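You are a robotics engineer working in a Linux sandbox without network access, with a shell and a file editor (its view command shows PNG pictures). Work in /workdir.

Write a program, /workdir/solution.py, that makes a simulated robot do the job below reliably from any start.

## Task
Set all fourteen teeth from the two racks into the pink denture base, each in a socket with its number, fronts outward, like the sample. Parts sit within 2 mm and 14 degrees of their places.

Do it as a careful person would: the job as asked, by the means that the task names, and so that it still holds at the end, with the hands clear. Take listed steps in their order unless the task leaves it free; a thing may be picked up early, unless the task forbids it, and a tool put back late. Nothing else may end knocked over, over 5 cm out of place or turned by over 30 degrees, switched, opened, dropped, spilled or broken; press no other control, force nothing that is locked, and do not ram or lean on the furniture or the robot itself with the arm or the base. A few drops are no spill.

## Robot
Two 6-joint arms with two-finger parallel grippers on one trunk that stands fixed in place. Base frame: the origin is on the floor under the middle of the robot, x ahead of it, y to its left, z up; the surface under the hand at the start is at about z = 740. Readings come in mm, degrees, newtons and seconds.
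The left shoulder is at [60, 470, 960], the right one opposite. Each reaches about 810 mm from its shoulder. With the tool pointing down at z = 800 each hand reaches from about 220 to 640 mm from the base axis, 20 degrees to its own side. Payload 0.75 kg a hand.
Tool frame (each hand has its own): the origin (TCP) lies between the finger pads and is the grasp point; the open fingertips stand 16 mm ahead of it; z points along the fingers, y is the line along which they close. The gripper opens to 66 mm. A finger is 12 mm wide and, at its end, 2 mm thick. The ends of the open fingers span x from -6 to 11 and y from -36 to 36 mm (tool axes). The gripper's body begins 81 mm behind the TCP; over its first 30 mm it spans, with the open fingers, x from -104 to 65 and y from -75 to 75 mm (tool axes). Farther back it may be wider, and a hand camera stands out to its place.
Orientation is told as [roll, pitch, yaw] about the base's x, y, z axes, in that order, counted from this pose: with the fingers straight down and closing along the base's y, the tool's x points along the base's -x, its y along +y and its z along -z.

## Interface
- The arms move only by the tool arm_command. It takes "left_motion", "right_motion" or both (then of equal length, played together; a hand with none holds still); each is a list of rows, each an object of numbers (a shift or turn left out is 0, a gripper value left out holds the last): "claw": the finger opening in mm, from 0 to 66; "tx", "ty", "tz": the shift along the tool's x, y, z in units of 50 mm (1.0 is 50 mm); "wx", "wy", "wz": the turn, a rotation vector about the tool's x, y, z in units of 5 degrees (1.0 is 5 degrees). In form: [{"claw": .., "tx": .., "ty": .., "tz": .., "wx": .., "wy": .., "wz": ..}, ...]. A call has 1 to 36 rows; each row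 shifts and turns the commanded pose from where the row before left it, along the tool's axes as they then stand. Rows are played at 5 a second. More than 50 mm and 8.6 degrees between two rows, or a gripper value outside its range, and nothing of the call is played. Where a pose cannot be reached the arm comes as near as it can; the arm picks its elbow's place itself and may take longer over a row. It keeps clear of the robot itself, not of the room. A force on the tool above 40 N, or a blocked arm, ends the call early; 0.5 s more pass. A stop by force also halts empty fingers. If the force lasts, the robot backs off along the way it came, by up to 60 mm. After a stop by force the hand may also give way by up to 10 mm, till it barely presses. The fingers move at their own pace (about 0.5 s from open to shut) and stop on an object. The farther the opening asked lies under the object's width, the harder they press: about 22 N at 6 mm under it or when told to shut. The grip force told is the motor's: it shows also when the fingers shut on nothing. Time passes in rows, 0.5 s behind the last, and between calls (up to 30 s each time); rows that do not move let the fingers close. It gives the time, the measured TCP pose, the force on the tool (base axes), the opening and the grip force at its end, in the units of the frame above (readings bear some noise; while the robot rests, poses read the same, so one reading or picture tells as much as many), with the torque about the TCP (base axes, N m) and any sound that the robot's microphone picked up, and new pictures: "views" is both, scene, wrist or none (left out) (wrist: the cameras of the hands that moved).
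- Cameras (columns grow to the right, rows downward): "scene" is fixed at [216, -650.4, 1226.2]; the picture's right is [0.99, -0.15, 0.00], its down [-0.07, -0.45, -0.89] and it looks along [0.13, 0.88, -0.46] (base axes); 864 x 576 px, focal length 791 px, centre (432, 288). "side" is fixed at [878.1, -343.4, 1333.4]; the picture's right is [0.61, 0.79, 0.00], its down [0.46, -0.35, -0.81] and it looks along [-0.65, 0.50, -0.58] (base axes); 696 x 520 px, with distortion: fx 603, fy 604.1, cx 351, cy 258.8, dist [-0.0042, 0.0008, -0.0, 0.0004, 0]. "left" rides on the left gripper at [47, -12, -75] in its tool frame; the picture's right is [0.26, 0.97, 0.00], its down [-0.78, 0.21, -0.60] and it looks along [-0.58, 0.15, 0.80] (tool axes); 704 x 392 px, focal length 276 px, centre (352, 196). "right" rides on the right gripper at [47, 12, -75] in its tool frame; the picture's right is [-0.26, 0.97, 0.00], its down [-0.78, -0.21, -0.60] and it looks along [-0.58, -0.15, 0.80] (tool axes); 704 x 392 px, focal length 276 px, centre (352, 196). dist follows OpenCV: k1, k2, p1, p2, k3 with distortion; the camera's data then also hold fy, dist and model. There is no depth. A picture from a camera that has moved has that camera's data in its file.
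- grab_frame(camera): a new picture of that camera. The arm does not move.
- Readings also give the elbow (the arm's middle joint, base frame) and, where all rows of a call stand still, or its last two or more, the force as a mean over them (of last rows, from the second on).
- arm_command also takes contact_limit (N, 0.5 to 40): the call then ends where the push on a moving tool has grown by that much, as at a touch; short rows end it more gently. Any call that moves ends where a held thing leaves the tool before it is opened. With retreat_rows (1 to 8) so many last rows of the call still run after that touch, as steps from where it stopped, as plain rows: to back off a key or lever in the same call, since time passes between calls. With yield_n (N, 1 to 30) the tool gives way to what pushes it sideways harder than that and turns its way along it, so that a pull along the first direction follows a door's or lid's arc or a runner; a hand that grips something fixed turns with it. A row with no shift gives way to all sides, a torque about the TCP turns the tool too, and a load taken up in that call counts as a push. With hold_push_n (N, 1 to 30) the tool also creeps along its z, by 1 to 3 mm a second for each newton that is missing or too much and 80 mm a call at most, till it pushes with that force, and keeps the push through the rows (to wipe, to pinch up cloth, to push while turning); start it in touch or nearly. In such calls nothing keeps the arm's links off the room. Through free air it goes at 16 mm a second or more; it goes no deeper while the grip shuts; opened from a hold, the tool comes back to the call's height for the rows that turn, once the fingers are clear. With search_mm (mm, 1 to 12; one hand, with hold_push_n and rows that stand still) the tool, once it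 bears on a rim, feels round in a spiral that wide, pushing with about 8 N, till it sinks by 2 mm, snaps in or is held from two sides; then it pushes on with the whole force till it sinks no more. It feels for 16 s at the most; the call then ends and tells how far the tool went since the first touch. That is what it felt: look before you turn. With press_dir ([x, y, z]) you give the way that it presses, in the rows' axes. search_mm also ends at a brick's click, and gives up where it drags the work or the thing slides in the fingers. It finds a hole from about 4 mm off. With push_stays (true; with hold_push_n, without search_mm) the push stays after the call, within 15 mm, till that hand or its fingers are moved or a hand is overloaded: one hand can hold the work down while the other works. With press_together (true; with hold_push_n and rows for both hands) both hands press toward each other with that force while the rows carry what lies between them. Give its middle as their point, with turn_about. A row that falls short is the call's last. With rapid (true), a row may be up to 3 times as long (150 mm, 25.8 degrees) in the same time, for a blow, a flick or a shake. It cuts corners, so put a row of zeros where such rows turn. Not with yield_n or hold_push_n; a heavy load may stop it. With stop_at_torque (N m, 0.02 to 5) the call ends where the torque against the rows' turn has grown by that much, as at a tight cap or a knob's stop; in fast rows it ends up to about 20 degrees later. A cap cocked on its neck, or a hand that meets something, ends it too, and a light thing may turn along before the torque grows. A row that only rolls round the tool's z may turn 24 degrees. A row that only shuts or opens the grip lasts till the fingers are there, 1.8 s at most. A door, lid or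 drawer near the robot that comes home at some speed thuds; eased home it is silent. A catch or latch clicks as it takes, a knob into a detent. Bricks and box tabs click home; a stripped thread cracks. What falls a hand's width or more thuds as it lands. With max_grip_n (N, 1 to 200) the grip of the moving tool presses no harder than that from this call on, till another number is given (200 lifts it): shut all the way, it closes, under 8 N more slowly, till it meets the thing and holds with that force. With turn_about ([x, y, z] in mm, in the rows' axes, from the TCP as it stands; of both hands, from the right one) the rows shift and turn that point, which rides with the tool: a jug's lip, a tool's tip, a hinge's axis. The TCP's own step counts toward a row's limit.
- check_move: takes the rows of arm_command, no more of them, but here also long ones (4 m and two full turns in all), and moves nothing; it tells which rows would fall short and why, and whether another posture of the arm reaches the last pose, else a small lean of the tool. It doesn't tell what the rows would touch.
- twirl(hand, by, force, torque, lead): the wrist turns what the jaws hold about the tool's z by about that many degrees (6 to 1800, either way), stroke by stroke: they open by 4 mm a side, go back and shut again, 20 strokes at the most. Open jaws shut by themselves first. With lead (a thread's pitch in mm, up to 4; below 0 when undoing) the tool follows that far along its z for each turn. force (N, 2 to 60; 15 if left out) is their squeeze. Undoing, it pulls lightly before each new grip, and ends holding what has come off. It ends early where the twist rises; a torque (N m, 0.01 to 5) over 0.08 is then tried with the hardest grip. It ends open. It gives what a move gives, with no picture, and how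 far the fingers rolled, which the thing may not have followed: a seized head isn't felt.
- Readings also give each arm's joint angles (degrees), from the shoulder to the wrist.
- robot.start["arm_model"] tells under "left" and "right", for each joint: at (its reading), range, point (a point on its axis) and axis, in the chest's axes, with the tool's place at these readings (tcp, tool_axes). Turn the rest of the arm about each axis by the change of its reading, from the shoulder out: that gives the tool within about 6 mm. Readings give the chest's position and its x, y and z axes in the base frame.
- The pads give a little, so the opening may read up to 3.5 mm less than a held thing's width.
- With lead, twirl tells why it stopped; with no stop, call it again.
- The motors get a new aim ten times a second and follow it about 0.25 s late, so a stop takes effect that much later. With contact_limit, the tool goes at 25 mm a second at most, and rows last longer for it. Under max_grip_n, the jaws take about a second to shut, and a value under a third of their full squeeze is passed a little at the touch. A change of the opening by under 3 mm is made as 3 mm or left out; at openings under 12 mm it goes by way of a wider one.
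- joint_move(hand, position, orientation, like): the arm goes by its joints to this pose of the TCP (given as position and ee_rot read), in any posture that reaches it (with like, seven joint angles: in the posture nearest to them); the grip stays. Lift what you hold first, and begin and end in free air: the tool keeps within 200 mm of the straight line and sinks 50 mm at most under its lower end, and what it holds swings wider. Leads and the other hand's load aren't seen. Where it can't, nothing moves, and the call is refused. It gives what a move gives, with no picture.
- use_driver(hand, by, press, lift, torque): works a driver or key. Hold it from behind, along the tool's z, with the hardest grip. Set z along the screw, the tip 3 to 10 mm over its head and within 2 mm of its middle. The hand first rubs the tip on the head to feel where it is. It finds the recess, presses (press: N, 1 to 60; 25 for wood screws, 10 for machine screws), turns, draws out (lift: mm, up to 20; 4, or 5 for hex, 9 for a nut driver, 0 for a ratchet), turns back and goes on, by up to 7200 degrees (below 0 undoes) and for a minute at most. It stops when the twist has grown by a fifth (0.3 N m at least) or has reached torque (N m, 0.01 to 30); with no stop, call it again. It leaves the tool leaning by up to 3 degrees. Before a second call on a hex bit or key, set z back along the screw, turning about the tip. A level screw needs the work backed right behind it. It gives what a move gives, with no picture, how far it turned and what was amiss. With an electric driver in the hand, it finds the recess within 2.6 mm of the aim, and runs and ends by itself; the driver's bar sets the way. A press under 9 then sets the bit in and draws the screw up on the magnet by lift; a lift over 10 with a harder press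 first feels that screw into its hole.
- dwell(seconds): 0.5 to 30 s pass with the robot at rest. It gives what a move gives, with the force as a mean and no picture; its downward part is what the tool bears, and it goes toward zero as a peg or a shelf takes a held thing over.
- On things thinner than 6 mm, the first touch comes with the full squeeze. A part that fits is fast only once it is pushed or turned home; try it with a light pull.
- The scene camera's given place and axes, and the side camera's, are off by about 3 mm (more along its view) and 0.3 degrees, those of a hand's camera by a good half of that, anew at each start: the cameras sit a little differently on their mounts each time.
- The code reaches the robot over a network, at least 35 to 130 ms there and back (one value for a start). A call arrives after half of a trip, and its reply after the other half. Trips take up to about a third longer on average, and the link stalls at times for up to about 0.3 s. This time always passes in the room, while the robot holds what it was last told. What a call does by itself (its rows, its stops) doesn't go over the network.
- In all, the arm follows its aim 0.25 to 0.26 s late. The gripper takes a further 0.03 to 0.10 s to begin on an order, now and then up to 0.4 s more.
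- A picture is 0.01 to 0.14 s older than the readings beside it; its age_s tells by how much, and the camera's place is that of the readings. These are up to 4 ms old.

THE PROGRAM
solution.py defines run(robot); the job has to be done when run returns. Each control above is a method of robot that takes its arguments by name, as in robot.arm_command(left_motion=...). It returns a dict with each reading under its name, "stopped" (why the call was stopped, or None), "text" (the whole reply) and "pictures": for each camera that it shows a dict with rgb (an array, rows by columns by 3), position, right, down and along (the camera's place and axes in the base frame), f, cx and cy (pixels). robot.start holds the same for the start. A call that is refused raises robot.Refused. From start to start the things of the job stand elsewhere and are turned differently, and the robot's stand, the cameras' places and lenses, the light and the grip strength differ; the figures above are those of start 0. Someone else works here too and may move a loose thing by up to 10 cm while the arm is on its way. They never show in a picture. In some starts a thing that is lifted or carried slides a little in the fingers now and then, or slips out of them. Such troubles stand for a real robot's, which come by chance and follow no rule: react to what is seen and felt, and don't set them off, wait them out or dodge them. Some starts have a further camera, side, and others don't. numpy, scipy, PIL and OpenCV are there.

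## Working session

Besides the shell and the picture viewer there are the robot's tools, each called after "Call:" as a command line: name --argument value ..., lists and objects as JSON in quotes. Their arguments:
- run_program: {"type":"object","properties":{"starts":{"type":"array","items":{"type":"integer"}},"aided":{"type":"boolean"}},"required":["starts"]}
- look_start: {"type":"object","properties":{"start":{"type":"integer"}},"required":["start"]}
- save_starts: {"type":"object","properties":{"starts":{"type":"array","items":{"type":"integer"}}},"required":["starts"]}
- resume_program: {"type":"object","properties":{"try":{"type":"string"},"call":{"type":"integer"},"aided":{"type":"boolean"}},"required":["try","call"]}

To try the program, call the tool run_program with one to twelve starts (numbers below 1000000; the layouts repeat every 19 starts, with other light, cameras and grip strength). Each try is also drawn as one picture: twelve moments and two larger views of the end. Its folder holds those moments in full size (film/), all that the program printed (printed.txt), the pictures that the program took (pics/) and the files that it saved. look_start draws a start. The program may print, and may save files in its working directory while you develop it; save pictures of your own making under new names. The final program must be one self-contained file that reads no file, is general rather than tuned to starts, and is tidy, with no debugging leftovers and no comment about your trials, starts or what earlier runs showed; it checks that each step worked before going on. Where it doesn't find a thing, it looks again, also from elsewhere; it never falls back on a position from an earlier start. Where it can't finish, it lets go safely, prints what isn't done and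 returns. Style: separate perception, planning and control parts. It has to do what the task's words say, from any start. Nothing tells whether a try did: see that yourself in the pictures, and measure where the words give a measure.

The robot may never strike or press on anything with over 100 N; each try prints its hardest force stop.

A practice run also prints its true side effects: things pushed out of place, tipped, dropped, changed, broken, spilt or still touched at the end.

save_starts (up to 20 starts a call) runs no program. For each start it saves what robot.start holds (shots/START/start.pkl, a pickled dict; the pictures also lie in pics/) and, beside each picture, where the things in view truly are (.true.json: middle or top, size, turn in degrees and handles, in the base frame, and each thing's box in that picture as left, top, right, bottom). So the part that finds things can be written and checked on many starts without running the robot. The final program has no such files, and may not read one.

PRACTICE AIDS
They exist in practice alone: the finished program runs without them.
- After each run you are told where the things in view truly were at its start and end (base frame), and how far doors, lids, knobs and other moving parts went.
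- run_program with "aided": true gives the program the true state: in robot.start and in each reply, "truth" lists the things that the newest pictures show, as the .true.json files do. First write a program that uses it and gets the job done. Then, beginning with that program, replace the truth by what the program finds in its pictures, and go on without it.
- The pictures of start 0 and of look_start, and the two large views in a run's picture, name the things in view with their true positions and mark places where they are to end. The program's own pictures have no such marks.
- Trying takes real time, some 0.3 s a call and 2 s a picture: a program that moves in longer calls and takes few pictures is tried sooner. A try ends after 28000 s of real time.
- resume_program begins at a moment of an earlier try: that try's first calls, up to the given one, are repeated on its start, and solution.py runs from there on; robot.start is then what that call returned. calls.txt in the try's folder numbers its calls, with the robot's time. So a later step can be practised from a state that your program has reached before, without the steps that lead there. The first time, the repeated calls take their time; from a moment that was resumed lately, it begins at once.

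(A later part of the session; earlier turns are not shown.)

```bash
cd /workdir; cat src/p_job.py
```

```text
# ======================================================================================
# Control: looking for the teeth and checking the base
# ======================================================================================

class Scout:
    """Uses the arms' cameras to keep what is known about the bench up to date."""

    def __init__(self, robot):
        self.arms = [Arm(robot, hand) for hand in ('left', 'right')]
        self.arm = self.arms[0]     # the arm at work; the other is parked
        self.bench = None
        self.decoys = []            # ivory spots that proved not to be teeth
        self.clue = None            # the place where a tooth has just gone missing
        self.searches = 0           # since a tooth was last picked up
        self.base_lost = False

    def use(self, arm):
        if arm is not self.arm:
            self.arm.park()
        self.arm = arm

    def use_nearest(self, place):
        """Take the arm nearest to a place, unless the one at work holds a tooth or is nearly as near."""
        if not self.arm.shut:
            self.use(min(self.arms, key=lambda arm: gap(arm.chain.shoulder, place) - 25 * (arm is self.arm)))

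    # ---- The loose teeth

    def close_views(self, place, least):
        """Look at a place from one side after another, yielding the ivory spot there and the views that show it."""
        sightings, known = [], 1
        for joints in islice(viewpoints(self.arm, place, Ground(self.bench), 40), 9):
            view = self.arm.look_from(joints, 40)
            sightings.append((view, ivory_spots(view)))
            if len(sightings) >= 3 + 2 * len(spots_near(sightings, place, 14)):
                return
            spot, views = locate_spot(sightings, place)
            if len(views) > known and (len(views) >= least or len(sightings) >= least + 2):
                known = len(views)
                yield spot, views

    def examine(self, place, least=3, handicap=1.15):
        """Look closely at a place; a tooth recognised there joins the loose ones and is returned with its views."""
        bench, tooth, views = self.bench, None, []
        self.use_nearest(place)
        self.decoys.append(place)
        for spot, views in self.close_views(place, least):
            match, unexplained = recognise(views, spot, bench.handicaps(handicap), bench.surroundings(spot))
            tooth = match if unexplained < 0.4 else None
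            note('examined', match.shape.kind, match.middle, 'yaw %.0f tilt %.0f' % (yaw_of(match.frame), tilt_of(match.frame)), len(views), 'u %.2f lead %.2f' % (unexplained, match.lead), 'dz %.1f' % (spot[2] - SPOT_Z), true_of(match.middle))  #DEV
            if unexplained > 0.5 or (unexplained < 0.3 and match.lead > 1.25) or len(views) >= 6:
                break
        keep('examine', views=views, place=place, tooth=tooth)  #DEV
        if not views: note('nothing at', place)  #DEV
        for view in views:
            bench.racks = trim_racks(bench.racks, view, place)
            view.forget()
        if tooth:
            self.decoys.pop()
            bench.add(tooth)
        return tooth, views

    def examine_spots(self, sightings, least):
        """Examine the promising ivory spots of some views till no tooth is missing; the teeth found, with their views."""
        bench, found = self.bench, []
        places = bench.promising_spots(sightings, least)
        while places := [place for place in places if bench.missing_kinds() and all(
                gap(place, other) > 11 for other in self.decoys + [tooth.middle for tooth in bench.loose])]:
            distances = [gap(place, self.arm.tool[:3, 3]) for place in places[:len(bench.missing_kinds())]]
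            found.append(self.examine(places.pop(int(np.argmin(distances)))))
        return [(tooth, views) for tooth, views in found if tooth]

    def review(self):
        """Where more teeth of a kind are known than there can be, look at them all again; the least sure gives way."""
        bench = self.bench
        for kind in bench.surplus_kinds():
            for tooth in bench.on_table(kind):
                bench.loose.remove(tooth)
                self.examine(tooth.middle, 5, 1.0)
        for kind in bench.surplus_kinds():
            for tooth in sorted(bench.on_table(kind), key=lambda tooth: (not tooth.lies, tooth.lead))[:1]:
                bench.loose.remove(tooth)
                self.examine(tooth.middle, 5, 1.5)

    def take_stock(self):
        """Calibrate, map the table and recognise the teeth, which then serve to calibrate more finely."""
        for arm in self.arms:
            arm.jump(arm.parked)
        evidence, sightings = look_round(self.arms)
        bench = self.bench = Bench(evidence.base, *map_table([view for view, _ in sightings]))
        bench.places = [bench.base[:3, 3], *evidence.marks[bench.bareness()[map_cells(evidence.marks)] > 8]]
        note('base', evidence.base[:3, 3], yaw_of(evidence.base), len(bench.places))  #DEV
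        found = [(tooth, views) for tooth, views in self.examine_spots(sightings, 0.1) if tilt_of(tooth.frame) < 10]
        for tooth, views in found:
            evidence.add_mark(tooth.middle, (TABLE_Z + tooth.shape.height / 2, 0.1), views,
                              [view.project(tooth.middle) + offset for view, offset in zip(views, tooth.offsets)])
        evidence.calibrate()
        bench.base = evidence.base
        for (tooth, _), mark in zip(found[::-1], evidence.marks[::-1]):
            tooth.expected = shift(*mark - tooth.middle) @ tooth.expected
        self.clue = bench.base[:3, 3]
        note('base', evidence.base[:3, 3], yaw_of(evidence.base), 'missing', bench.missing_kinds())  #DEV
        keep('bench', racks=bench.racks, things=bench.things, base=evidence.base)  #DEV

    def search(self):
        """Look for the teeth that are not accounted for: near the last clue, on the gum, all over the table,
        and, when no other tooth is left to set, on the base's plate, where they are hardest to tell."""
        bench, clue, self.clue, of_base = self.bench, self.clue, None, []
        note('search', clue, bench.missing_kinds())  #DEV
        self.decoys = self.decoys * (self.searches == 0)
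        self.searches += 1
        twist, least = (0, 100, -100)[self.searches % 3], 0.5 - 0.4 * self.searches
        if clue is not None:
            self.use_nearest(clue)
            self.examine_spots([(view, ivory_spots(view)) for view in look_over(self.arm, clue)], least)
        if bench.missing_kinds():
            of_base = list(islice(self.base_views(), 5))
            keep('ofbase', views=of_base, bases=[view.tool @ view.calibration.mount @ inverse(view.camera) for view in of_base], filled=[socket.name for socket in bench.filled])  #DEV
            self.sort_out(of_base)
        for arm in sorted(self.arms, key=lambda arm: arm is not self.arm):
            if bench.missing_kinds():
                self.use(arm)
                self.examine_spots([(view, ivory_spots(view)) for view in survey(arm, twist)], least)
        if bench.missing_kinds() and not bench.loose:
            self.recognise_on_base(of_base, find_strays(of_base, bench.filled, on_plate=True))
        self.review()

    def confirm(self, tooth):
        """Correct a loose tooth's pose by how the hand now sees it."""
        view, bench = self.arm.view(), self.bench
        match, unexplained = look_again(view, tooth, bench.surroundings(tooth.middle))
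        note('confirm', 'u %.2f' % unexplained, match.change)  #DEV
        keep('confirm', views=[view], tooth=match)  #DEV
        if unexplained > (0.6 if bench.on_base(tooth.middle) else 0.38):
            bench.loose.remove(tooth)
            raise Trouble(f'the {tooth.shape.kind} is no longer where it was')
        tooth.expected, tooth.change = match.frame, np.zeros(6)

    # ---- The base

    def sight(self, view, others=(), focus=(0, 0)):
        """The base's pose in a view that should show it."""
        base = track_base(view, self.bench.base, self.bench.filled, others, focus)
        if base is None:
            self.base_lost = True
            raise Trouble('the base is no longer where it was')
        self.bench.base = levelled(base)
        return base

    def refind_base(self):
        """Look for the base round its last place, then all over the table."""
        bench, place = self.bench, self.bench.base[:3, 3]
        self.use_nearest(place)
        for look in (partial(look_over, place=place), survey):
            base = base_among(look(self.arm), place, bench.filled)
            if base is not None:
                bench.base, self.base_lost = levelled(base), False
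                note('base again', bench.base[:3, 3], yaw_of(bench.base))  #DEV
                return
        raise Trouble('the base was not found again')

    def base_views(self):
        """Views of the base, in its own frame, from one side after another."""
        self.use_nearest(self.bench.base[:3, 3])
        for joints in viewpoints(self.arm, self.bench.base[:3, 3], Ground(self.bench), WIDE_OPEN, 125, 0.36):
            view = self.arm.look_from(joints)
            yield view.from_frame(self.sight(view))

    def in_order(self, views):
        """Whether some views, in the base's frame, show the last tooth right down, all others there, and none astray."""
        filled, last = self.bench.filled, self.bench.unchecked
        note('seats', len(views), last.name, seat_votes(views, last, filled), [(s.name, '%.2f' % crown_share(views, s, filled)) for s in filled if crown_share(views, s, filled) < 0.7])  #DEV
        return not (any(is_vacant(views, socket, filled, 1) for socket in filled) or find_strays(views, filled)
                    or (last in filled and seat_votes(views, last, filled) < 1.5))

    def inspect(self):
        """Look at the base till all on it is seen to be in order, or else sort out what is not."""
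        bench, views = self.bench, []
        for view in islice(self.base_views(), 5):
            views.append(view)
            if len(views) >= (4 if bench.complete else 2) and self.in_order(views):
                break
        else:
            self.sort_out(views)
            self.clue = bench.base[:3, 3]
        keep('inspect', views=views, bases=[view.tool @ view.calibration.mount @ inverse(view.camera) for view in views], filled=[socket.name for socket in bench.filled])  #DEV
        note('inspected', true_of(carry(bench.base @ bench.filled[-1].seat, (0, 0, 8))) if bench.filled else '')  #DEV
        bench.unchecked = None

    def sort_out(self, views):
        """Find out from some views, in the base's frame, which teeth on it are not seated and how they lie."""
        bench = self.bench
        bench.loose = [tooth for tooth in bench.loose if not bench.on_base(tooth.middle)]
        bench.filled = [socket for socket in bench.filled if not is_vacant(views, socket, bench.filled, 2)]
        strays = find_strays(views, bench.filled)
        for socket in list(bench.filled):
            doubtful = socket is bench.unchecked and seat_votes(views, socket, bench.filled) < 0
            if doubtful or any(gap(place, socket.frame[:3, 3]) < 6 for place in strays):
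                if tooth := unseated_tooth(views, socket, bench.filled):
                    note('UNSEATED', socket.name)  #DEV
                    bench.filled.remove(socket)
                    if tooth.lies:
                        self.recognise_on_base(views, [tooth.middle])
                    else:
                        bench.add(replace(tooth, expected=bench.base @ tooth.expected))
        self.recognise_on_base(views, find_strays(views, bench.filled))

    def recognise_on_base(self, views, places):
        """Note the missing teeth that some views show at any of some places, all in the base's frame."""
        bench, views = self.bench, [view.from_frame(inverse(self.bench.base)) for view in views]
        for place in carry(bench.base, np.reshape(places, (-1, 3))):
            if bench.missing_kinds() and all(length(place - tooth.middle) > 8 for tooth in bench.loose):
                tooth, unexplained = recognise(views, place, bench.handicaps(1.5), bench.surroundings(place))
                note('STRAY', tooth.shape.kind, tooth.middle, 'yaw %.0f tilt %.0f' % (yaw_of(tooth.frame), tilt_of(tooth.frame)), 'u %.2f lead %.2f' % (unexplained, tooth.lead), true_of(tooth.middle))  #DEV
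                if unexplained < 0.45:
                    bench.add(tooth)


# ======================================================================================
# Control: the job
# ======================================================================================

class Job(Scout):
    """Sets the teeth one by one, checking each step and recovering from what goes wrong."""

    MOST_STEPS = 200
    MOST_SEARCHES = 4       # since a tooth was last picked up
    MOST_TROUBLES = 8       # in a row

    def __init__(self, robot):
        super().__init__(robot)
        self.planner = None
        self.carrying = None        # the move of the tooth in the hand, with its hold as measured

    # ---- Taking a tooth

    def surround(self, tooth, hold):
        """Bring the open fingers down round a tooth: beside a lying one, till they touch what it lies on."""
        arm, goal = self.arm, carry(tooth.frame @ hold.tool, GRIP_POINT)
        above = 5 * tooth.lies * arm.slope(GRIP_POINT)
        arm.glide(shift(*above) @ tooth.frame @ hold.tool, 5)
        if tooth.lies:
            beside = arm.settle(GRIP_POINT, goal + above, 0.6, 1.5, arm.slope(GRIP_POINT))
            arm.sink(GRIP_POINT, goal[2] - 0.5, 3)
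        else:
            beside = arm.settle(GRIP_POINT, goal, 0.6, 0.7)
        note('settled', carry(arm.tool, GRIP_POINT) - goal)  #DEV
        if beside > 1.6 or abs(carry(arm.tool, GRIP_POINT) - goal)[2] > (3.6 if tooth.lies else 1.6):
            raise Trouble(f'the fingers could not be brought round the {tooth.shape.kind}')

    def close_on(self, move):
        """Shut the fingers.  Unless the tooth stands on the table it could spring out of them, so they pinch it gently
        first, and only a boxy back tooth that may go straight to its socket is then squeezed in full."""
        arm, tooth, width = self.arm, move.tooth, move.hold.width
        steady = not (tooth.lies or self.bench.on_base(tooth.middle))
        if not steady:
            arm.grip(width - PINCH)
            note('pinched', arm.opening, '%.1f' % arm.claw, arm.reply[f'{arm.hand}_grasp_force'])  #DEV
        if steady or (tooth.shape.period == 180 and move.patience and arm.holding and arm.opening < width + 1.5):
            arm.grip(0)

    def take(self, move):
        """Pick a loose tooth up."""
        arm, tooth, hold = move.arm, move.tooth, move.hold
        note('-----', tooth.shape.kind, tooth.middle, 'for', move.socket.name, arm.hand, 'lean %.0f skew %.0f' % (hold.lean, hold.skew), 'rolling' * bool(hold.rolling), 'w %.1f' % hold.width)  #DEV
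        self.use(arm)
        if arm.rows > 250:
            arm.park()
        self.bench.failures.append(tooth.frame @ hold.tool)
        arm.travel(arm.calibration.solve(shift(0, 0, 45) @ tooth.frame @ hold.tool), opening=hold.approach)
        arm.glide(shift(0, 0, 16) @ tooth.frame @ hold.tool, 12, look=True)
        self.confirm(tooth)
        self.surround(tooth, hold)
        self.confirm(tooth)
        tool = inverse(tooth.frame) @ arm.tool
        self.bench.loose.remove(tooth)
        self.close_on(move)
        hold = gripped(tooth.shape, tool, arm.opening)
        note('gripped', arm.opening, '%.1f %.1f' % (hold.width - PAD_GIVE, move.hold.width - PAD_GIVE))  #DEV
        if not arm.holding or abs(arm.opening + PAD_GIVE - hold.width) > 2.2:
            raise Trouble(f'the fingers did not close properly on the {tooth.shape.kind}')
        self.carrying = replace(move, hold=hold)
        self.bench.failures.pop()
        self.searches = 0
        arm.rise(30, look=True)
        self.measure(arm.view(), 4 if tooth.lies else 1.5)

    def pull(self, move):
        """Rake a lying tooth out of a corner with the shut fingers; it then has to be looked for again."""
        arm, tooth, hold = move.arm, move.tooth, move.hold
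        note('----- PULL', tooth.shape.kind, tooth.middle, 'by', move.way, arm.hand, 'tilt %.0f' % tilt_of(tooth.frame @ hold.tool @ FINGERS_DOWN))  #DEV
        self.use(arm)
        self.bench.failures.append(tooth.frame @ hold.tool)
        arm.travel(arm.calibration.solve(shift(0, 0, 45) @ tooth.frame @ hold.tool), opening=26)
        arm.glide(shift(0, 0, 30) @ tooth.frame @ hold.tool, 12, look=True)
        self.confirm(tooth)
        arm.rest(0)
        self.surround(tooth, hold)
        self.bench.loose.remove(tooth)
        arm.glide(shift(*(1 + 2 / RAKE_LENGTH) * move.way) @ arm.tool, 3)
        note('pulled', carry(arm.tool, FINGERTIP), arm.force)  #DEV
        arm.glide(shift(*6 * UP - 3 * unit(move.way)) @ arm.tool, 4)
        arm.rise(34)
        self.clue = tooth.middle + move.way

    def measure(self, view, doubt=1.5):
        """Update the hold of the tooth in the hand, whose tilt is in doubt by some degrees."""
        hold = self.carrying.hold
        if not self.arm.holding:
            raise Trouble(f'the {hold.shape.kind} has left the fingers')
        match, unexplained = find_in_hand(view, hold.shape, inverse(hold.tool), doubt)
        note('in hand', 'u %.2f' % unexplained, match.change, 'tip', match.frame[:3, 3] - match.expected[:3, 3], 'w', view.opening, 'tilt %.0f' % tilt_of(view.tool @ match.frame), true_of(carry(view.tool @ match.frame, (0, 0, hold.shape.height / 2)), True))  #DEV
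        keep('hand', views=[view], tooth=match)  #DEV
        if unexplained < 0.4:
            self.carrying.hold = Hold(hold.shape, inverse(match.frame), view.opening + PAD_GIVE)

    # ---- Putting it down

    def lay_down(self, frame):
        """Lower the tooth in the hand till it touches the table, and let go; where it then is."""
        arm, hold = self.arm, self.carrying.hold
        note('put down', frame[:3, 3], 'yaw %.0f tilt %.0f' % (yaw_of(frame), tilt_of(frame)))  #DEV
        surface = carry(frame, hold.shape.surface)
        foot = carry(inverse(frame @ hold.tool), surface[surface[:, 2].argmin()])
        arm.travel(arm.calibration.solve(shift(0, 0, 45) @ frame @ hold.tool))
        arm.glide(shift(0, 0, 5) @ frame @ hold.tool, 12)
        arm.sink(foot, surface[:, 2].min() - 0.5, press=1, further=2.5)
        arm.rest()
        place = carry(arm.tool @ inverse(hold.tool), (0, 0, 10))
        note('down', carry(arm.tool, foot), 'tilt %.1f' % tilt_of(arm.tool @ inverse(hold.tool)))  #DEV
        self.carrying = None
        arm.release(10)
        arm.rise(40)
        return place

    def put_down(self, frame):
        """Put the tooth in the hand on the table, and see how it has come to rest."""
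        place = self.lay_down(frame)
        tooth, _ = self.examine(place)
        self.clue = None if tooth else place

    # ---- Setting it in

    def line_up(self, mouth):
        """Measure tooth and base, and bring the one over a mouth of the other; the base's pose, or None."""
        arm, bench, socket = self.arm, self.bench, self.carrying.socket
        joints = base_lookout(arm, arm.calibration.solve(bench.base @ mouth @ self.carrying.hold.tool)[5], bench)
        if joints is None:
            return None
        view = arm.look_from(joints)
        self.measure(view, 5 if self.carrying.misses else 1.5)
        base, hold = self.sight(view), self.carrying.hold
        note('free', '%.2f' % crown_share([view.from_frame(base)], socket, bench.filled))  #DEV
        if crown_share([view.from_frame(base)], socket, bench.filled) > 0.6:
            bench.unchecked = socket
            return None
        if strain([arm], shift(0, 0, 15) @ base @ mouth @ hold.tool)[0] == np.inf:
            return None
        arm.travel(arm.calibration.solve(shift(0, 0, 24) @ base @ mouth @ hold.tool))
        arm.glide(shift(0, 0, 14) @ base @ mouth @ hold.tool, look=True)
        view = arm.view()
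        base = self.sight(view, [(hold.shape, inverse(base) @ arm.tool @ inverse(hold.tool))], socket.frame[:3, 3])
        keep('hover', views=[view], base=base, held=inverse(hold.tool), socket=socket.name)  #DEV
        return base

    def enter(self, base, mouth):
        """Lower the tooth in the hand into a mouth; whether it went in."""
        arm, move = self.arm, self.carrying
        tip, centre = inverse(move.hold.tool)[:3, 3], (base @ mouth)[:3, 3]
        shut, parted = room_to_sink(move.hold, mouth, self.bench.filled)
        aim = centre + next_aim(move.misses, centre - (arm.tool @ arm.calibration.mount)[:3, 3])
        arm.settle(tip, aim + 14 * UP, 0.9, 3)
        above = aim + 4.5 * arm.slope(tip) - 0.4 * (arm.slope(tip) - UP)
        arm.glide(shift(*above - centre) @ base @ mouth @ move.hold.tool, 4)
        arm.settle(tip, above, 0.35, 2.3, arm.slope(tip))
        start = carry(arm.tool, tip)
        arm.sink(tip, aim[2] - np.clip(shut + 0.5, 3, 6))
        height = carry(arm.tool, tip)[2]
        note('sunk', start - centre, '->', carry(arm.tool, tip) - centre, 'room %.1f %.1f' % (shut, parted), arm.opening, 'aim', aim - centre)  #DEV
        if aim[2] - height < np.clip(shut - 1, 2.2, 3.4):
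            move.misses.append(start + (height + GIVE_WAY - start[2]) * arm.slope(tip) - GIVE_WAY * UP - centre)
            arm.rise(25)
            return False
        arm.settle(tip, np.r_[aim[:2], max(height, aim[2] - max(parted - 0.5, 2.8))], 1.3, 1.0, tries=3)
        note('letting go', carry(arm.tool, tip) - centre)  #DEV
        keep('deep', views=[arm.view()], base=base, held=inverse(move.hold.tool), socket=move.socket.name)  #DEV
        return True

    def let_go(self, base, mouth):
        """Leave the tooth in the hand in its socket.  A hand that still pressed would drop as it opens."""
        arm, move = self.arm, self.carrying
        arm.ease()
        depth = (base @ mouth)[2, 3] - (arm.tool @ inverse(move.hold.tool))[2, 3]
        by = parting(move.hold, mouth, self.bench.filled, depth)
        self.carrying = None
        self.bench.filled.append(move.socket)
        arm.release(by)
        note('released', 'depth %.1f -> %.1f' % (depth, (base @ mouth)[2, 3] - (arm.tool @ inverse(move.hold.tool))[2, 3]), 'by', by, 'w %.1f of %.1f' % (arm.opening, arm.claw))  #DEV
        arm.rise(26, 7)

    def set_in(self, mouth):
        """Try to set the tooth in the hand into a mouth of its socket."""
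        move = self.carrying
        move.patience -= 1
        base = self.line_up(mouth)
        if base is not None:
            self.bench.unchecked = move.socket
            if self.enter(base, mouth):
                self.let_go(base, mouth)

    def deliver(self):
        """Bring the tooth in the hand to its socket, or else to a place where it can be taken better."""
        mouth, rest = self.planner.destination(self.carrying)
        if mouth is None:
            self.put_down(rest)
        else:
            self.set_in(mouth)

    # ---- The whole

    def withdraw(self):
        """Bring the arms back into free air.  Fingers that are not known to carry a tooth open first."""
        arm = self.arm
        self.clue = carry(arm.tool, FINGERTIP)
        if not arm.holding:
            self.carrying = None
        with suppress(Trouble, arm.robot.Refused):
            arm.rest(None if self.carrying else arm.opening + 8 if arm.shut else arm.claw)
        for arm in self.arms:
            with suppress(Trouble, arm.robot.Refused):
                if carry(arm.tool, FINGERTIP)[2] < TRAVEL_Z + 20:
                    arm.rise(40)
            with suppress(Trouble, arm.robot.Refused):
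                arm.park()

    def step(self):
        """Do the next thing; False when there is nothing more to do."""
        bench = self.bench
        if self.planner is None:
            self.take_stock()
            self.planner = Planner(self.arms, self.bench)
            self.review()
        elif self.base_lost:
            self.refind_base()
        elif self.carrying:
            self.deliver()
        elif bench.unchecked:
            self.inspect()
        elif bench.complete:
            return False
        elif self.clue is not None and bench.missing_kinds():
            self.search()
        elif bench.loose and (move := self.planner.next_move()):
            self.clue = None
            (self.take if move.way is None else self.pull)(move)
        elif self.searches < self.MOST_SEARCHES:
            bench.loose = []
            self.search()
        else:
            return False
        return True

    def work(self):
        troubles = 0
        for _ in range(self.MOST_STEPS):
            try:
                if troubles >= self.MOST_TROUBLES or not self.step():
                    break
                troubles = 0
            except (Trouble, self.arm.robot.Refused) as trouble:
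                note('TROUBLE', trouble)  #DEV
                print(f'Recovering: {trouble}.')
                troubles += 1
                self.withdraw()

    def finish(self):
        """Leave the hands empty and clear, and tell what is not done."""
        if self.carrying:
            with suppress(Trouble, self.arm.robot.Refused):
                self.lay_down(self.carrying.tooth.frame)
        self.withdraw()
        done = [socket for socket in self.bench.filled if socket is not self.bench.unchecked] if self.bench else []
        rest = ', '.join(socket.name for socket in SOCKETS if socket not in done)
        print(f'Not done: no tooth is seen to be set in socket {rest}.' if rest else 'All fourteen teeth are set.')


def run(robot):
    job = Job(robot)
    job.work()
    job.finish()
```

```bash
cd /workdir; cat dev/wrap.py; cat src/k_plan.py
```

```text
# ---- development wrapper
import pickle as _pk, sys as _sys, time as _time, traceback as _tb, resource as _rs
np.set_printoptions(suppress=True,linewidth=220,precision=2,formatter={'float':lambda v:'%.1f'%v})
CAP=3300
class _Log:
    def __init__(s,r):
        s.r=r;s.start=r.start;s.Refused=r.Refused;s.f=open('log.pkl','wb');s.k=open('keep.pkl','wb');s.n=0;s.t=0;s.truth=[];s.put('start',{},r.start)
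    def put(s,name,kw,rep):
        d={k:v for k,v in rep.items()};d['pictures']={c:dict(p,rgb=cv2.imencode('.png',np.asarray(p['rgb']))[1]) for c,p in (rep.get('pictures') or {}).items()};d['call']=name;d['kw']=kw
        for p in (rep.get('pictures') or {}).values(): p['n']=s.n
        s.t=rep.get('time',s.t)
        if rep.get('truth'): s.truth=rep['truth']
        _pk.dump(d,s.f);s.f.flush()
        if rep.get('stopped') or 'reach' in rep.get('text','') or 'sound' in rep.get('text',''): print('#%d'%s.n,'STOP',rep.get('stopped'),[l for l in rep['text'].split('\n') if 'reach' in l or 'sound' in l],flush=True)
    def __getattr__(s,name):
        def call(**kw):
            if s.t>CAP: raise RuntimeError('time cap')
            rep=getattr(s.r,name)(**kw);s.n+=1;s.put(name,kw,rep);return rep
        return call
_run=run;_vi=View.__init__
def _init(s,p,*a): _vi(s,p,*a);s.n=p.get('n')
View.__init__=_init
_TR=[]
def note(*a):
    if a[0]=='TROUBLE':
        _TR.append(1)
        if len(_TR)>22: print(*a);raise RuntimeError('too many troubles')
    print('#%d t%.0f'%(_R.n,_R.t),*a,flush=True)
def true_of(p,rel=False):
    T=[t for t in _R.truth if t['name'] in SHAPES]
    if not T: return ''
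    t=min(T,key=lambda t:length(t['centre']-p));return '| TRUE %s d%s yaw %.0f tilt %.0f'%(t['name'][:7],np.array(t['centre'])-p,t['yaw'],t['tilt'])
def keep(tag,**kw):
    if 'views' in kw: kw['views']=[dict(n=v.n,hand='left' if v.calibration.chain.shoulder[1]>0 else 'right',joints=v.joints,opening=v.opening,cal=(v.calibration.values,v.calibration.nominal_mount)) for v in kw['views']]
    if kw.get('tooth') is not None: m=kw['tooth'];kw['tooth']=dict(vars(m),shape=m.shape.kind)
    _pk.dump(dict(tag=tag,n=_R.n,truth=_R.truth,**kw),_R.k);_R.k.flush()
def run(robot):
    global _R
    old=_sys.stdout;_sys.stdout=open('out.txt','w');t0=_time.time();c0=_time.process_time();_R=_Log(robot)
    try: _run(_R)
    except Exception: print(_tb.format_exc())
    finally:
        print('wall %.0f cpu %.0f mem %.0f'%(_time.time()-t0,_time.process_time()-c0,_rs.getrusage(0).ru_maxrss/1000));_sys.stdout.close();_sys.stdout=old;print(''.join(open('out.txt').readlines()[-3:])[-300:])
# ======================================================================================
# Planning: where the gripper has room
# ======================================================================================

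CLUTTER_HEIGHT = 85.0       # other things near the work are no higher than this
LOOKING_Z = TABLE_Z + 65    # the gripper looks at things from no lower than this
DECK = (195.0, 845.0)       # the robot's own deck: how far it reaches in x, and its height
RELEASE = 4.0               # by how much the fingers open at least to let go of a tooth in a socket
GIVE_WAY = 0.7              # by how much deeper than it is an arm reads when it bears on something


class Arch:
    """The heights of the base and of its teeth, in its own frame."""

    CELL, HALF = 0.5, 110

    def __init__(self):
        points = (np.indices((2 * self.HALF + 1, 2 * self.HALF + 1)).transpose(1, 2, 0) - self.HALF) * self.CELL
        gum = np.zeros(points.shape[:2], np.uint8)
        cv2.polylines(gum, [np.transpose(self.cells(GUM_LINE)[::-1]).astype(np.int32)], False, 1, round(GUM_WIDTH / self.CELL))
        self.bare = np.where(gum, 0, np.where(length(points) < BASE_RADIUS + 2, -PALATE_DEPTH, -np.inf))
        crowns = np.full((len(SOCKETS), *gum.shape), -99, np.float32)
        for crown, (shape, seat) in zip(crowns, seated_teeth(SOCKETS)):
            surface = carry(seat, shape.surface)
            np.maximum.at(crown, self.cells(surface), surface[:, 2])
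            crown[:] = grown(crown, 1)
        self.crowns, self.owners = np.maximum(crowns.max(0), self.bare), crowns.argmax(0)

    def cells(self, points):
        cells = np.clip(points[..., :2] / self.CELL + self.HALF + 0.5, 0, 2 * self.HALF)
        return tuple(np.moveaxis(cells.astype(int), -1, 0))

    def heights(self, points, filled):
        cells, there = self.cells(points), np.array([socket in filled for socket in SOCKETS])
        return np.where(there[self.owners[cells]], self.crowns[cells], self.bare[cells])


ARCH = Arch()


class Bench:
    """What is known about the table and the work on it."""

    def __init__(self, base, racks, things):
        self.base = base
        self.filled = []        # the sockets that hold their teeth
        self.unchecked = None   # the socket last worked at, till the base has been looked at
        self.loose = []         # matches of the teeth that stand or lie about
        self.places = []        # where teeth have stood, so that the table is level there
        self.failures = []      # tool poses in which a tooth could not be taken
        self.racks, self.things = racks, things

    @property
    def complete(self):
        return len(self.filled) == len(SOCKETS)

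    def on_table(self, kind):
        return [tooth for tooth in self.loose if tooth.shape.kind == kind and not self.on_base(tooth.middle)]

    def on_base(self, place):
        return gap(place, self.base[:3, 3]) < BASE_RADIUS + 5 and place[2] > RIM_Z - 25

    def failures_at(self, place):
        return sum(length(carry(tool, FINGERTIP) - place) < 12 for tool in self.failures)

    def missing_kinds(self):
        """One entry for each empty socket that no loose tooth is known for."""
        return list((self.wanted() - Counter(tooth.shape.kind for tooth in self.loose)).elements())

    def surplus_kinds(self):
        return list(Counter(tooth.shape.kind for tooth in self.loose) - self.wanted())

    def wanted(self):
        return Counter(socket.kind for socket in SOCKETS if socket not in self.filled)

    def handicaps(self, factor=1.15):
        """For recognising a tooth: a factor against each kind of which none is missing."""
        return {kind: 1.0 if kind in self.missing_kinds() else factor for kind in SHAPES}

    def add(self, tooth):
        """Note a tooth that was found: as seated if it is right down in an empty socket, else as loose."""
        for socket in SOCKETS:
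            if socket not in self.filled and socket.kind == tooth.shape.kind and socket.holds(inverse(self.base) @ tooth.frame):
                self.filled.append(socket)
                return
        self.loose = [other for other in self.loose if length(other.middle - tooth.middle) > 4] + [tooth]
        if tilt_of(tooth.frame) < 10 and not self.on_base(tooth.middle):
            self.places.append(tooth.frame[:3, 3])

    def surroundings(self, place):
        """The base and the known teeth near a place, but for one right there."""
        teeth = [(tooth.shape, tooth.frame) for tooth in self.loose if 5 < length(tooth.middle - place) < 40]
        if gap(place, self.base[:3, 3]) > 2 * BASE_RADIUS:
            return Surroundings(teeth)
        return Surroundings(teeth + crowns_in(self.filled, self.base), self.base)

    def promising_spots(self, sightings, least):
        """The places of the ivory spots in some views that may be teeth, the likeliest first."""
        marks, votes, chances, _ = gather_spots(sightings, 8)
        merits = (votes / (chances + 1.5) - 0.6 * (grown(self.racks, 2) > 0)[map_cells(marks)] - 0.3 * self.things[map_cells(marks)]
                  - np.maximum(gap(marks, np.median(self.places, axis=0)) - 300, 0) / 400)
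        return [marks[index] for index in np.argsort(-merits) if merits[index] > least and votes[index] > 0.2 * chances[index]]

    def bareness(self):
        """For each of MAP_POINTS, how far the table is bare round it."""
        taken = self.racks | (opened(self.things, 5) > 0) | (gap(MAP_POINTS, self.base[:3, 3]) < BASE_RADIUS + 10)
        for other in self.loose:
            taken[map_cells(other.middle)] = True
        return ndimage.distance_transform_edt(~taken) * MAP_CELL

    def free_places(self):
        """Places among the teeth where one can be put down, and what speaks against each."""
        among = np.zeros(self.racks.shape, np.uint8)
        cv2.fillConvexPoly(among, cv2.convexHull(np.transpose(map_cells(np.array(self.places))[::-1]).astype(np.int32)), 1)
        room, places = self.bareness() * among, []
        while len(places) < 14 and room.max() > 18:
            places.append((MAP_POINTS[np.unravel_index(room.argmax(), room.shape)], room.max()))
            room[gap(MAP_POINTS, places[-1][0]) < 50] = 0
        return np.reshape([place for place, _ in places], (-1, 3)), np.array([max(40 - free, 0) / 8 for _, free in places])


class Ground:
    """Maps of how high things stand round a tooth: as far as is known, and as is to be feared.

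    Each map has a second, widened form for the sparse points of the gripper's body.
    """

    def __init__(self, bench, tooth=None):
        self.bench = bench
        known = np.where(MAP_POINTS[..., 0] < DECK[0], DECK[1], np.where(bench.racks, RACK_Z, TABLE_Z)).astype(np.float32)
        for other in bench.loose:
            if other is not tooth:
                surface = carry(other.frame, other.shape.surface)
                np.maximum.at(known, map_cells(surface), surface[:, 2])
        away = np.ones(known.shape, np.uint8)
        away[map_cells(np.array(bench.places + [other.middle for other in bench.loose] + [MAP_CORNER]))] = 0
        away = cv2.distanceTransform(away, cv2.DIST_L2, 3) * MAP_CELL
        feared = TABLE_Z + bench.things * (np.clip(1.5 * (away - 18), 0, CLUTTER_HEIGHT) + 1.5 * np.maximum(away - 125, 0))
        base = RIM_Z + ARCH.heights(carry(inverse(bench.base), MAP_POINTS), bench.filled)
        self.known = grown(known, 1), grown(np.maximum(known, base).astype(np.float32), 6) + 4
        self.feared = feared, grown(np.maximum(feared, TABLE_Z + 15).astype(np.float32), 6) + 4

    def heights(self, points):
        """How high what is known stands under some points."""
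        heights, near = self.known[0][map_cells(points)], gap(points, self.bench.base[:3, 3]) < BASE_RADIUS + 3
        arch = RIM_Z + ARCH.heights(carry(inverse(self.bench.base), points[near]), self.bench.filled)
        heights[near] = np.maximum(heights[near], arch)
        return heights

    def clearances(self, tools, openings):
        """How far the gripper stays above what is known, and above what is feared."""
        fingers, body = carry(tools, finger_points(openings)), carry(tools, BODY_POINTS)
        cells = map_cells(body)
        return [np.minimum((fingers[..., 2] - low).min(-1), (body[..., 2] - high[cells]).min(-1)) for low, high in
                ((self.heights(fingers), self.known[1]), (self.feared[0][map_cells(fingers)], self.feared[1]))]


def strain(arms, tools):
    """For each arm, how awkward some tool poses are; infinite where they cannot be taken up."""
    costs = []
    for arm in arms:
        joints = arm.calibration.solve(tools, rough=True)
        cost = np.maximum(45 - joints[..., 2], 0) ** 2 / 70 + np.maximum(30 - joints[..., 4], 0) ** 2 / 100
        costs.append(np.where(arm.chain.allows(joints), cost, np.inf))
    return np.array(costs)


def viewpoints(arm, target, ground, opening, nearest=110, above=0.5):
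    """Joint angles for close looks at a place, each from as new a side as possible.

    above is how far, in focal lengths, the place is to appear above the picture's middle.
    """
    mount, distances = arm.calibration.mount, np.arange(nearest, 230.0, 6)
    leans, yaws = (grid.ravel() for grid in np.meshgrid((8, 30, 42), np.arange(0, 360, 20)))
    turns = (turn('z', yaws + heading(target - arm.chain.shoulder)) @ turn('y', 180 - leans))[:, :3, :3]
    rays = turns @ mount[:3, :3] @ unit(np.array([0, -above, 1]))
    tools = pose(turns[:, None], (target - turns @ mount[:3, 3])[:, None] - distances[:, None] * rays[:, None])
    known, feared = ground.clearances(tools, opening)
    fits = (known > 8) & (feared > 0) & (carry(tools, np.vstack([BODY_POINTS, FINGERTIP]))[..., 2].min(-1) > LOOKING_Z)
    tools = tools[np.arange(len(tools)), fits.argmax(1)]
    usable = fits.any(1) & (strain([arm], tools)[0] < np.inf)
    merits = np.where(usable, -distances[fits.argmax(1)] - 2 * np.abs(leans - 30) / 3, -np.inf)
    joints, novelty = arm.calibration.solve(tools), np.full(len(rays), 0.8)
    for _ in range(usable.sum()):
        best = np.argmax(merits + 200 * novelty - 0.15 * np.abs(joints - arm.joints).max(1))
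        merits[best], novelty = -np.inf, np.minimum(novelty, length(rays - rays[best]))
        yield joints[best]


def face(arm, target, distance, lean, side_lean, spin, beside=0):
    """Joint angles that put a target into the finger-free half of the hand's view; or None.

    The hand leans further outward than asked where it could not reach otherwise.
    """
    azimuth = heading(target - arm.chain.shoulder)
    for lean in range(lean, 41, 3):
        tool = (shift(*target) @ turn('z', azimuth) @ turn('x', side_lean) @ turn('y', 180 - lean)
                @ turn('z', spin) @ shift(-8, beside, -distance - FINGERTIP[2]))
        joints = arm.calibration.solve(tool)
        if arm.chain.allows(joints):
            return joints
    return None


def base_lookout(arm, spin, bench):
    """Joint angles that show the base, and a held tooth against bare table beside it."""
    bareness, options = bench.bareness(), []
    for extra in (0, -40, 40, -80, 80):
        for beside in (-60, 60):
            joints = face(arm, bench.base[:3, 3], 42, 0, 0, wrap(spin + extra), beside)
            if joints is not None:
                tool = arm.calibration.tool(joints)
                eye = (tool @ arm.calibration.mount)[:3, 3]
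                ray = carry(tool, FINGERTIP) - eye
                backdrop = bareness[map_cells(eye + ray * (TABLE_Z - eye[2]) / ray[2])]
                options.append((min(backdrop, 30) - abs(extra) / 8 - tilt_of(tool @ FINGERS_DOWN) / 3, joints))
    return max(options, key=lambda option: option[0], default=(0, None))[1]


# ======================================================================================
# Planning: how to hold a tooth and where to take it
# ======================================================================================

# How far up a standing tooth the fingers take it: on its front and back, and on its sides.
GRIP_HEIGHTS = {'central incisor': (10.2, 13.6), 'lateral incisor': (10.2, 13.4), 'canine': (10.5, 12.5),
                'premolar': (11.9, 12.3), 'molar': (11.9, 12.3)}
LEANS = (-42, -34, -26, -18, -9, 0, 8, 15, 22, 28, 34, 39, 44)
RAKE_LENGTH = 14.0  # how far a cornered tooth is pulled
MOST_LEAN = 55      # beyond this the camera is too low to see the sockets
< truncated lines 275-349 >
...ry(tooth.frame, (0, 0, height))
    return centred(tooth.shape, tips_down(tooth, place, heading(-tooth.frame[:3, 2]) + yaw, cants, lift))


def rakes(tooth, way):
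    """Ways to put the shut fingers behind a lying tooth, to pull it some way."""
    frame = standing(*carry(tooth.frame, (0, 0, 9)), heading(way))
    ahead, beside, _ = carry(inverse(frame) @ tooth.frame, tooth.shape.surface).T
    tools = tips_down(tooth, carry(frame, (ahead[np.abs(beside) < 5].min() - 2.5, 0, 0)), heading(way) - 90, (0, -12, -24), 1.5)
    return Hold(tooth.shape, tools, np.zeros(len(tools)))


def holds_of(tooth):
    """The ways to take a tooth.  A lying one is pinched across its thickest part; fingers that would miss that part
    if they stayed a little high are no way."""
    if not tooth.lies:
        return STANDING_HOLDS[tooth.shape.kind]
    on_its_side = tooth.shape.period == 360 and abs(tooth.frame[2, 0]) > 0.6
    holds, high = (pinches(tooth, 10.3 if on_its_side else 12.5, 0, (0, -12, 12, -22, 22), lift) for lift in (0, 1.5))
    missed = np.ptp(carry(inverse(holds.tool), tooth.shape.surface[::3])[..., 1], axis=-1) - high.width
    return holds[missed <= missed.min() + 0.35]


def makeshift_holds(tooth):
    """Ways to get a lying tooth out of a corner: by its root, or from end to end."""
    holds, high = (pinches(tooth, 3, lift=lift) + pinches(tooth, 8, 90, lift=lift) for lift in (0, 1.2))
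    return holds[high.width > np.maximum(holds.width - 1, 2.5)]


def tipped(tooth, tilt, clearance):
    """A pose over the origin of a lying tooth that is tipped further the way it lies, to some tilt."""
    frame = turn('y', tilt - tilt_of(tooth.frame)) @ turn('z', -heading(tooth.frame[:3, 2])) @ shift(*-tooth.middle) @ tooth.frame
    return shift(0, 0, clearance - carry(frame, tooth.shape.surface)[:, 2].min()) @ frame


def gripped(shape, tool, opening):
    """The hold that the fingers have shut on; their opening shows if a back tooth is a quarter turn further round."""
    turns = np.array((0, 90) if shape.period == 180 else (0,))
    holds = centred(shape, turn('z', turns) @ tool)
    return holds[np.argmin(np.abs(opening + PAD_GIVE - holds.width) + 0.4 * (turns > 0))]


def room_to_sink(hold, mouth, filled, plays=(3, RELEASE + 1.5)):
    """How deep a root can enter a socket's mouth before the fingers touch, if they have some more and more play:
    by default, that of holding the tooth and that of letting go."""
    outlines = (carry(mouth @ hold.tool, finger_points(hold.width - PAD_GIVE + play)) for play in (0, *plays))
    return np.minimum.accumulate([(points[..., 2] - ARCH.heights(points, filled)).min(-1) for points in outlines])[1:]


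def parting(hold, mouth, filled, depth):
    """By how much the fingers open to let go of a tooth at some depth in a socket: as far as they stay well clear."""
    shut, *parted = room_to_sink(hold, mouth, filled, (3, *np.arange(RELEASE + 4, 13)))
    return RELEASE + np.sum(np.array(parted) > min(depth, shut) - 0.3)


def mouths_of(socket):
    """The poses of a tooth about to enter a socket: two where it looks the same both ways round."""
    return socket.frame @ turn('z', np.arange(0, 360, SHAPES[socket.kind].period))


def next_aim(misses, sight):
    """Where to try a socket's mouth next, from where the root has landed on its rim so far.

    The camera misjudges distances along its line of sight; the height of those landings tells by how much.
    """
    depth = 0.7 * (np.mean([np.clip(miss[2], -2.4, 2) for miss in misses]) + GIVE_WAY) * sight / sight[2] if misses else np.zeros(3)
    grid = np.mgrid[-3:3.1:0.25, -3:3.1:0.25, 0:1].reshape(3, -1).T
    belief = np.exp(-(length(grid) / 1.3) ** 2)
    for miss in misses:
        belief *= 1 - 0.9 * np.exp(-(gap(depth + grid, miss) / 0.9) ** 4)
    return depth + grid[(np.exp(-(length(grid[:, None] - grid) / 0.8) ** 2) @ belief).argmax()]


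@dataclass(eq=False)
class Move:
    """An arm takes a tooth with a hold, to bring it to a socket in the end."""
    tooth: Match
    socket: Socket
    arm: object
    hold: Hold
    patience: int       # how often it may be brought there before it is put down to be looked at again
    misses: list = field(default_factory=list)      # where its root has landed on the rim, from the mouth
    way: np.ndarray = None      # where the tooth is only to be pulled out of a corner, by how much


class Planner:
    """Chooses the cheapest ways for the teeth.  Costs are arrays over the arms, the holds and the poses."""

    DETOUR = 9.0        # the cost of putting a tooth down to take it anew
    CORNERED = 14.0     # the cost of taking a lying tooth from which a makeshift hold is better
    TRAPPED = 22.0      # the cost of taking a lying tooth from which it is better pulled into the open
    HARD = 80.0         # the cost from which a tooth had better wait for the others to be out of its way
    HEADSTAND = 200.0   # the tilt from which a tooth on its cutting edge falls onto its front

    def __init__(self, arms, bench):
        self.arms, self.bench = arms, bench

    def table_costs(self, holds, frames, ground):
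        """Of taking a tooth, or of putting it down, in some poses; the fingers had better be level."""
        tools = frames @ holds.tool[:, None]
        costs = strain(self.arms, tools) + strain(self.arms, shift(0, 0, 45) @ tools) / 2
        crowding, possible = np.zeros(costs.shape[1:]), np.argwhere(costs.min(0) < np.inf)
        for part in np.array_split(possible, len(possible) // 1000 + 1):
            known, feared = ground.clearances(tools[tuple(part.T)], holds.approach[part[:, 0]])
            crowding[tuple(part.T)] = np.where(known < -9, np.inf, 5 * np.maximum(-known, 0) + np.maximum(-feared, 0) / 4)
        for failure in self.bench.failures:
            crowding += 6 * ((length(tools[..., :3, 3] - failure[:3, 3]) < 10)
                             & ((tools[..., :3, :3] * failure[:3, :3]).sum((-1, -2)) > 2.9))
        return costs + crowding + 45 * np.abs(tools[..., 2, 1])

    def reach_costs(self, holds, socket, ground):
        """Of bringing a tooth to each of a socket's mouths."""
        tools = self.bench.base @ mouths_of(socket) @ holds.tool[:, None]
        body = carry(tools, BODY_POINTS)
        known, feared = ((body[..., 2] - 6 - maps[1][map_cells(body)]).min(-1) for maps in (ground.known, ground.feared))
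        return (2 * strain(self.arms, tools) + strain(self.arms, shift(0, 0, 20) @ tools) / 2 + holds.cost[:, None]
                + np.where((known < -6) | (np.abs(holds.lean)[:, None] > MOST_LEAN), np.inf, np.maximum(-feared, 0) / 4))

    @staticmethod
    def sinking_costs(holds, socket, filled):
        """Of the want of room at each of a socket's mouths."""
        shut, parted = np.stack([room_to_sink(holds, mouth, filled) for mouth in mouths_of(socket)], -1)
        return np.where((shut < 2.5) | (parted < 1.5), np.inf, 2 * np.maximum(5 - shut, 0) ** 2 + 2 * np.maximum(4.5 - parted, 0) ** 2)

    def socket_costs(self, holds, socket, ground):
        return self.reach_costs(holds, socket, ground) + self.sinking_costs(holds, socket, self.bench.filled)

    def rests(self, tooth, first, socket, ground):
        """Poses to put a tooth down in, and the cost of all the way through each for some first holds.

        An incisor that lies with its root up cannot be stood up at once, but it can be let fall over onto its front.
        """
        places, doubts = self.bench.free_places()
        later, attitudes = STANDING_HOLDS[tooth.shape.kind], [np.eye(4)]
        later = later[later.skew < 1]
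        if tooth.lies:
            attitudes += [tipped(tooth, tilt_of(tooth.frame), 0), tipped(tooth, self.HEADSTAND, 2)][:1 + (tilt_of(tooth.frame) > 95)]
            later = later + holds_of(tooth)
        turns = turn('z', np.arange(0, 360, 15))[:, None] @ np.array(attitudes)
        frames = pose(position=places)[:, None, None] @ turns
        holds = first + later
        table = self.table_costs(holds, frames.reshape(-1, 4, 4), ground)
        onward = direct = self.socket_costs(holds, socket, ground).min(-1)
        for _ in range(3):
            after = (table + onward[..., None])[:, len(first.width):].min((0, 1)).reshape(frames.shape[:3])
            after[..., 2:] = 2 * self.DETOUR
            beside = np.minimum(np.maximum(np.roll(after, 1, 1), np.roll(after, -1, 1)), after + 10)
            costs = table + self.DETOUR + (0.7 * after + 0.3 * beside + doubts[:, None, None]).ravel()
            costs += holds.cost[:, None] / 2
            onward = np.minimum(direct, costs.min(-1, initial=np.inf))
        return frames.reshape(-1, 4, 4), costs[:, :len(first.width)]

    def share_out(self):
        """Give each loose tooth a socket: for each socket its tooth, the holds and their costs."""
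        bench, options = self.bench, {}
        empty = [socket for socket in SOCKETS if socket not in bench.filled]
        table = np.full((len(bench.loose), len(empty)), 1e6)
        for row, tooth in enumerate(bench.loose):
            ground, holds = Ground(bench, tooth), holds_of(tooth)
            taking = self.table_costs(holds, tooth.frame[None], ground)
            anew = STANDING_HOLDS[tooth.shape.kind]
            anew = anew[anew.skew < 1]
            taking = np.concatenate([taking, np.full((len(self.arms), len(anew.width), 1), min(taking.min(), 50) + self.DETOUR)], 1)
            holds, taking = (holds + anew)[taking.min((0, 2)) < np.inf], taking[:, taking.min((0, 2)) < np.inf]
            for column, socket in enumerate(empty):
                if socket.kind == tooth.shape.kind:
                    options[row, column] = tooth, holds, (taking + self.reach_costs(holds, socket, ground)).min(0)
                    table[row, column] = min((options[row, column][2] + self.sinking_costs(holds, socket, bench.filled)).min(), 100)
        return {empty[pair[1]]: options[pair] for pair in zip(*linear_sum_assignment(table)) if pair in options}

    def agenda(self):
        """Teeth and their sockets: first those that had better precede their neighbours, then the hard ones."""
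        shares = self.share_out()
        costs = np.zeros((len(SOCKETS), 2, 2))      # by whether the neighbours before and after are set earlier
        for socket, (_, holds, reaching) in shares.items():
            index = SOCKETS.index(socket)
            for before, after in np.ndindex(2, 2):
                filled = self.bench.filled + SOCKETS[max(index - before, 0):index] + SOCKETS[index + 1:index + 1 + after]
                costs[index, before, after] = min((reaching + self.sinking_costs(holds, socket, filled)).min(), 100)
        orders = np.indices([2] * (len(SOCKETS) + 1)).reshape(len(SOCKETS) + 1, -1).T
        before, after = orders[:, :-1], 1 - orders[:, 1:]
        totals = costs[np.arange(len(SOCKETS)), before, after].sum(1)
        regrets = np.where(before + after == 0, totals[:, None], np.inf).min(0) - costs[:, 0, 0] / 30
        return [(shares[socket][0], socket) for socket in sorted(shares, key=lambda socket: regrets[SOCKETS.index(socket)])]

    def best_pull(self, tooth, socket, ground):
        """The best way to pull a lying tooth to where it can be taken, and its cost."""
        ways, options = carry(turn('z', np.arange(0, 360, 20)), (RAKE_LENGTH, 0, 0)), []
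        frames = pose(position=ways) @ tooth.frame
        taking = self.table_costs(holds_of(tooth), frames, ground).min((0, 1))
        for way, frame, after in zip(ways, frames, np.minimum(taking, 40)):
            holds, swept = rakes(tooth, way), carry(frame, tooth.shape.surface[::5]) - np.outer((0, 0.6), way)[:, None]
            costs = self.table_costs(holds, np.array([tooth.frame, frame]), ground).max(-1) + after
            costs += 5 * max((ground.heights(swept) - swept[..., 2]).max() - 2, 0)
            costs += self.bench.on_base(tooth.middle) * gap(tooth.middle + way, self.bench.base[:3, 3]) / 10
            arm, hold = np.unravel_index(costs.argmin(), costs.shape)
            options.append((Move(tooth, socket, self.arms[arm], holds[hold], 0, way=way), costs.min()))
        return min(options, key=lambda option: option[1])

    def best_move(self, tooth, socket):
        """The cheapest way to take a tooth for a socket, and the cost of all its way there."""
        holds, ground = holds_of(tooth), Ground(self.bench, tooth)
        taking = self.table_costs(holds, tooth.frame[None], ground)[..., 0]
        patience = 0 if self.bench.on_base(tooth.middle) else 2 if tooth.lies else 4
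        if tooth.lies and taking.min() > self.CORNERED:
            others = makeshift_holds(tooth)
            costs = self.table_costs(others, tooth.frame[None], ground)[..., 0] + self.CORNERED
            if costs.min(initial=np.inf) < taking.min():
                holds, taking, patience = others, costs, 0
        doubt = 4 * self.bench.failures_at(tooth.middle)
        if tooth.lies and taking.min() + doubt > self.TRAPPED:
            move, cost = self.best_pull(tooth, socket, ground)
            if cost < taking.min() + doubt:
                return move, cost + 2 * self.DETOUR
        costs = taking + (self.socket_costs(holds, socket, ground).min(-1) if patience else np.inf)
        if costs.min() > (taking + holds.cost / 2).min() + self.DETOUR:
            easy = np.unique(np.argsort(taking + holds.cost / 2)[:, :20])
            detours = self.rests(tooth, holds[easy], socket, ground)[1].min(-1, initial=np.inf)
            costs[:, easy] = np.minimum(costs[:, easy], taking[:, easy] + detours)
        arm, hold = np.unravel_index(costs.argmin(), costs.shape)
        return Move(tooth, socket, self.arms[arm], holds[hold], patience), costs.min()

    def next_move(self):
        """How to take the next tooth, leaving those that are very hard to get at till last; None if there is no way."""
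        hard = [(None, np.inf)]
        for tooth, socket in sorted(self.agenda(), key=lambda pair: not self.bench.on_base(pair[0].middle)):
            move, cost = self.best_move(tooth, socket)
            if cost + 10 * self.bench.failures_at(tooth.middle) < self.HARD:
                return move
            hard.append((move, cost))
        return min(hard, key=lambda option: option[1])[0]

    def destination(self, move):
        """For a tooth in the hand: a mouth of its socket and None, or None and a pose on the table."""
        arm, ground = self.arms.index(move.arm), Ground(self.bench, move.tooth)
        direct = self.socket_costs(move.hold[None], move.socket, ground)[arm, 0] + (0 if move.patience > 0 else np.inf)
        if direct.min() > self.DETOUR:
            frames, costs = self.rests(move.tooth, move.hold[None], move.socket, ground)
            if costs[arm, 0].min(initial=np.inf) + 2 < direct.min():
                return None, frames[costs[arm, 0].argmin()]
        return (mouths_of(move.socket)[direct.argmin()], None) if direct.min() < np.inf else (None, move.tooth.frame)
```

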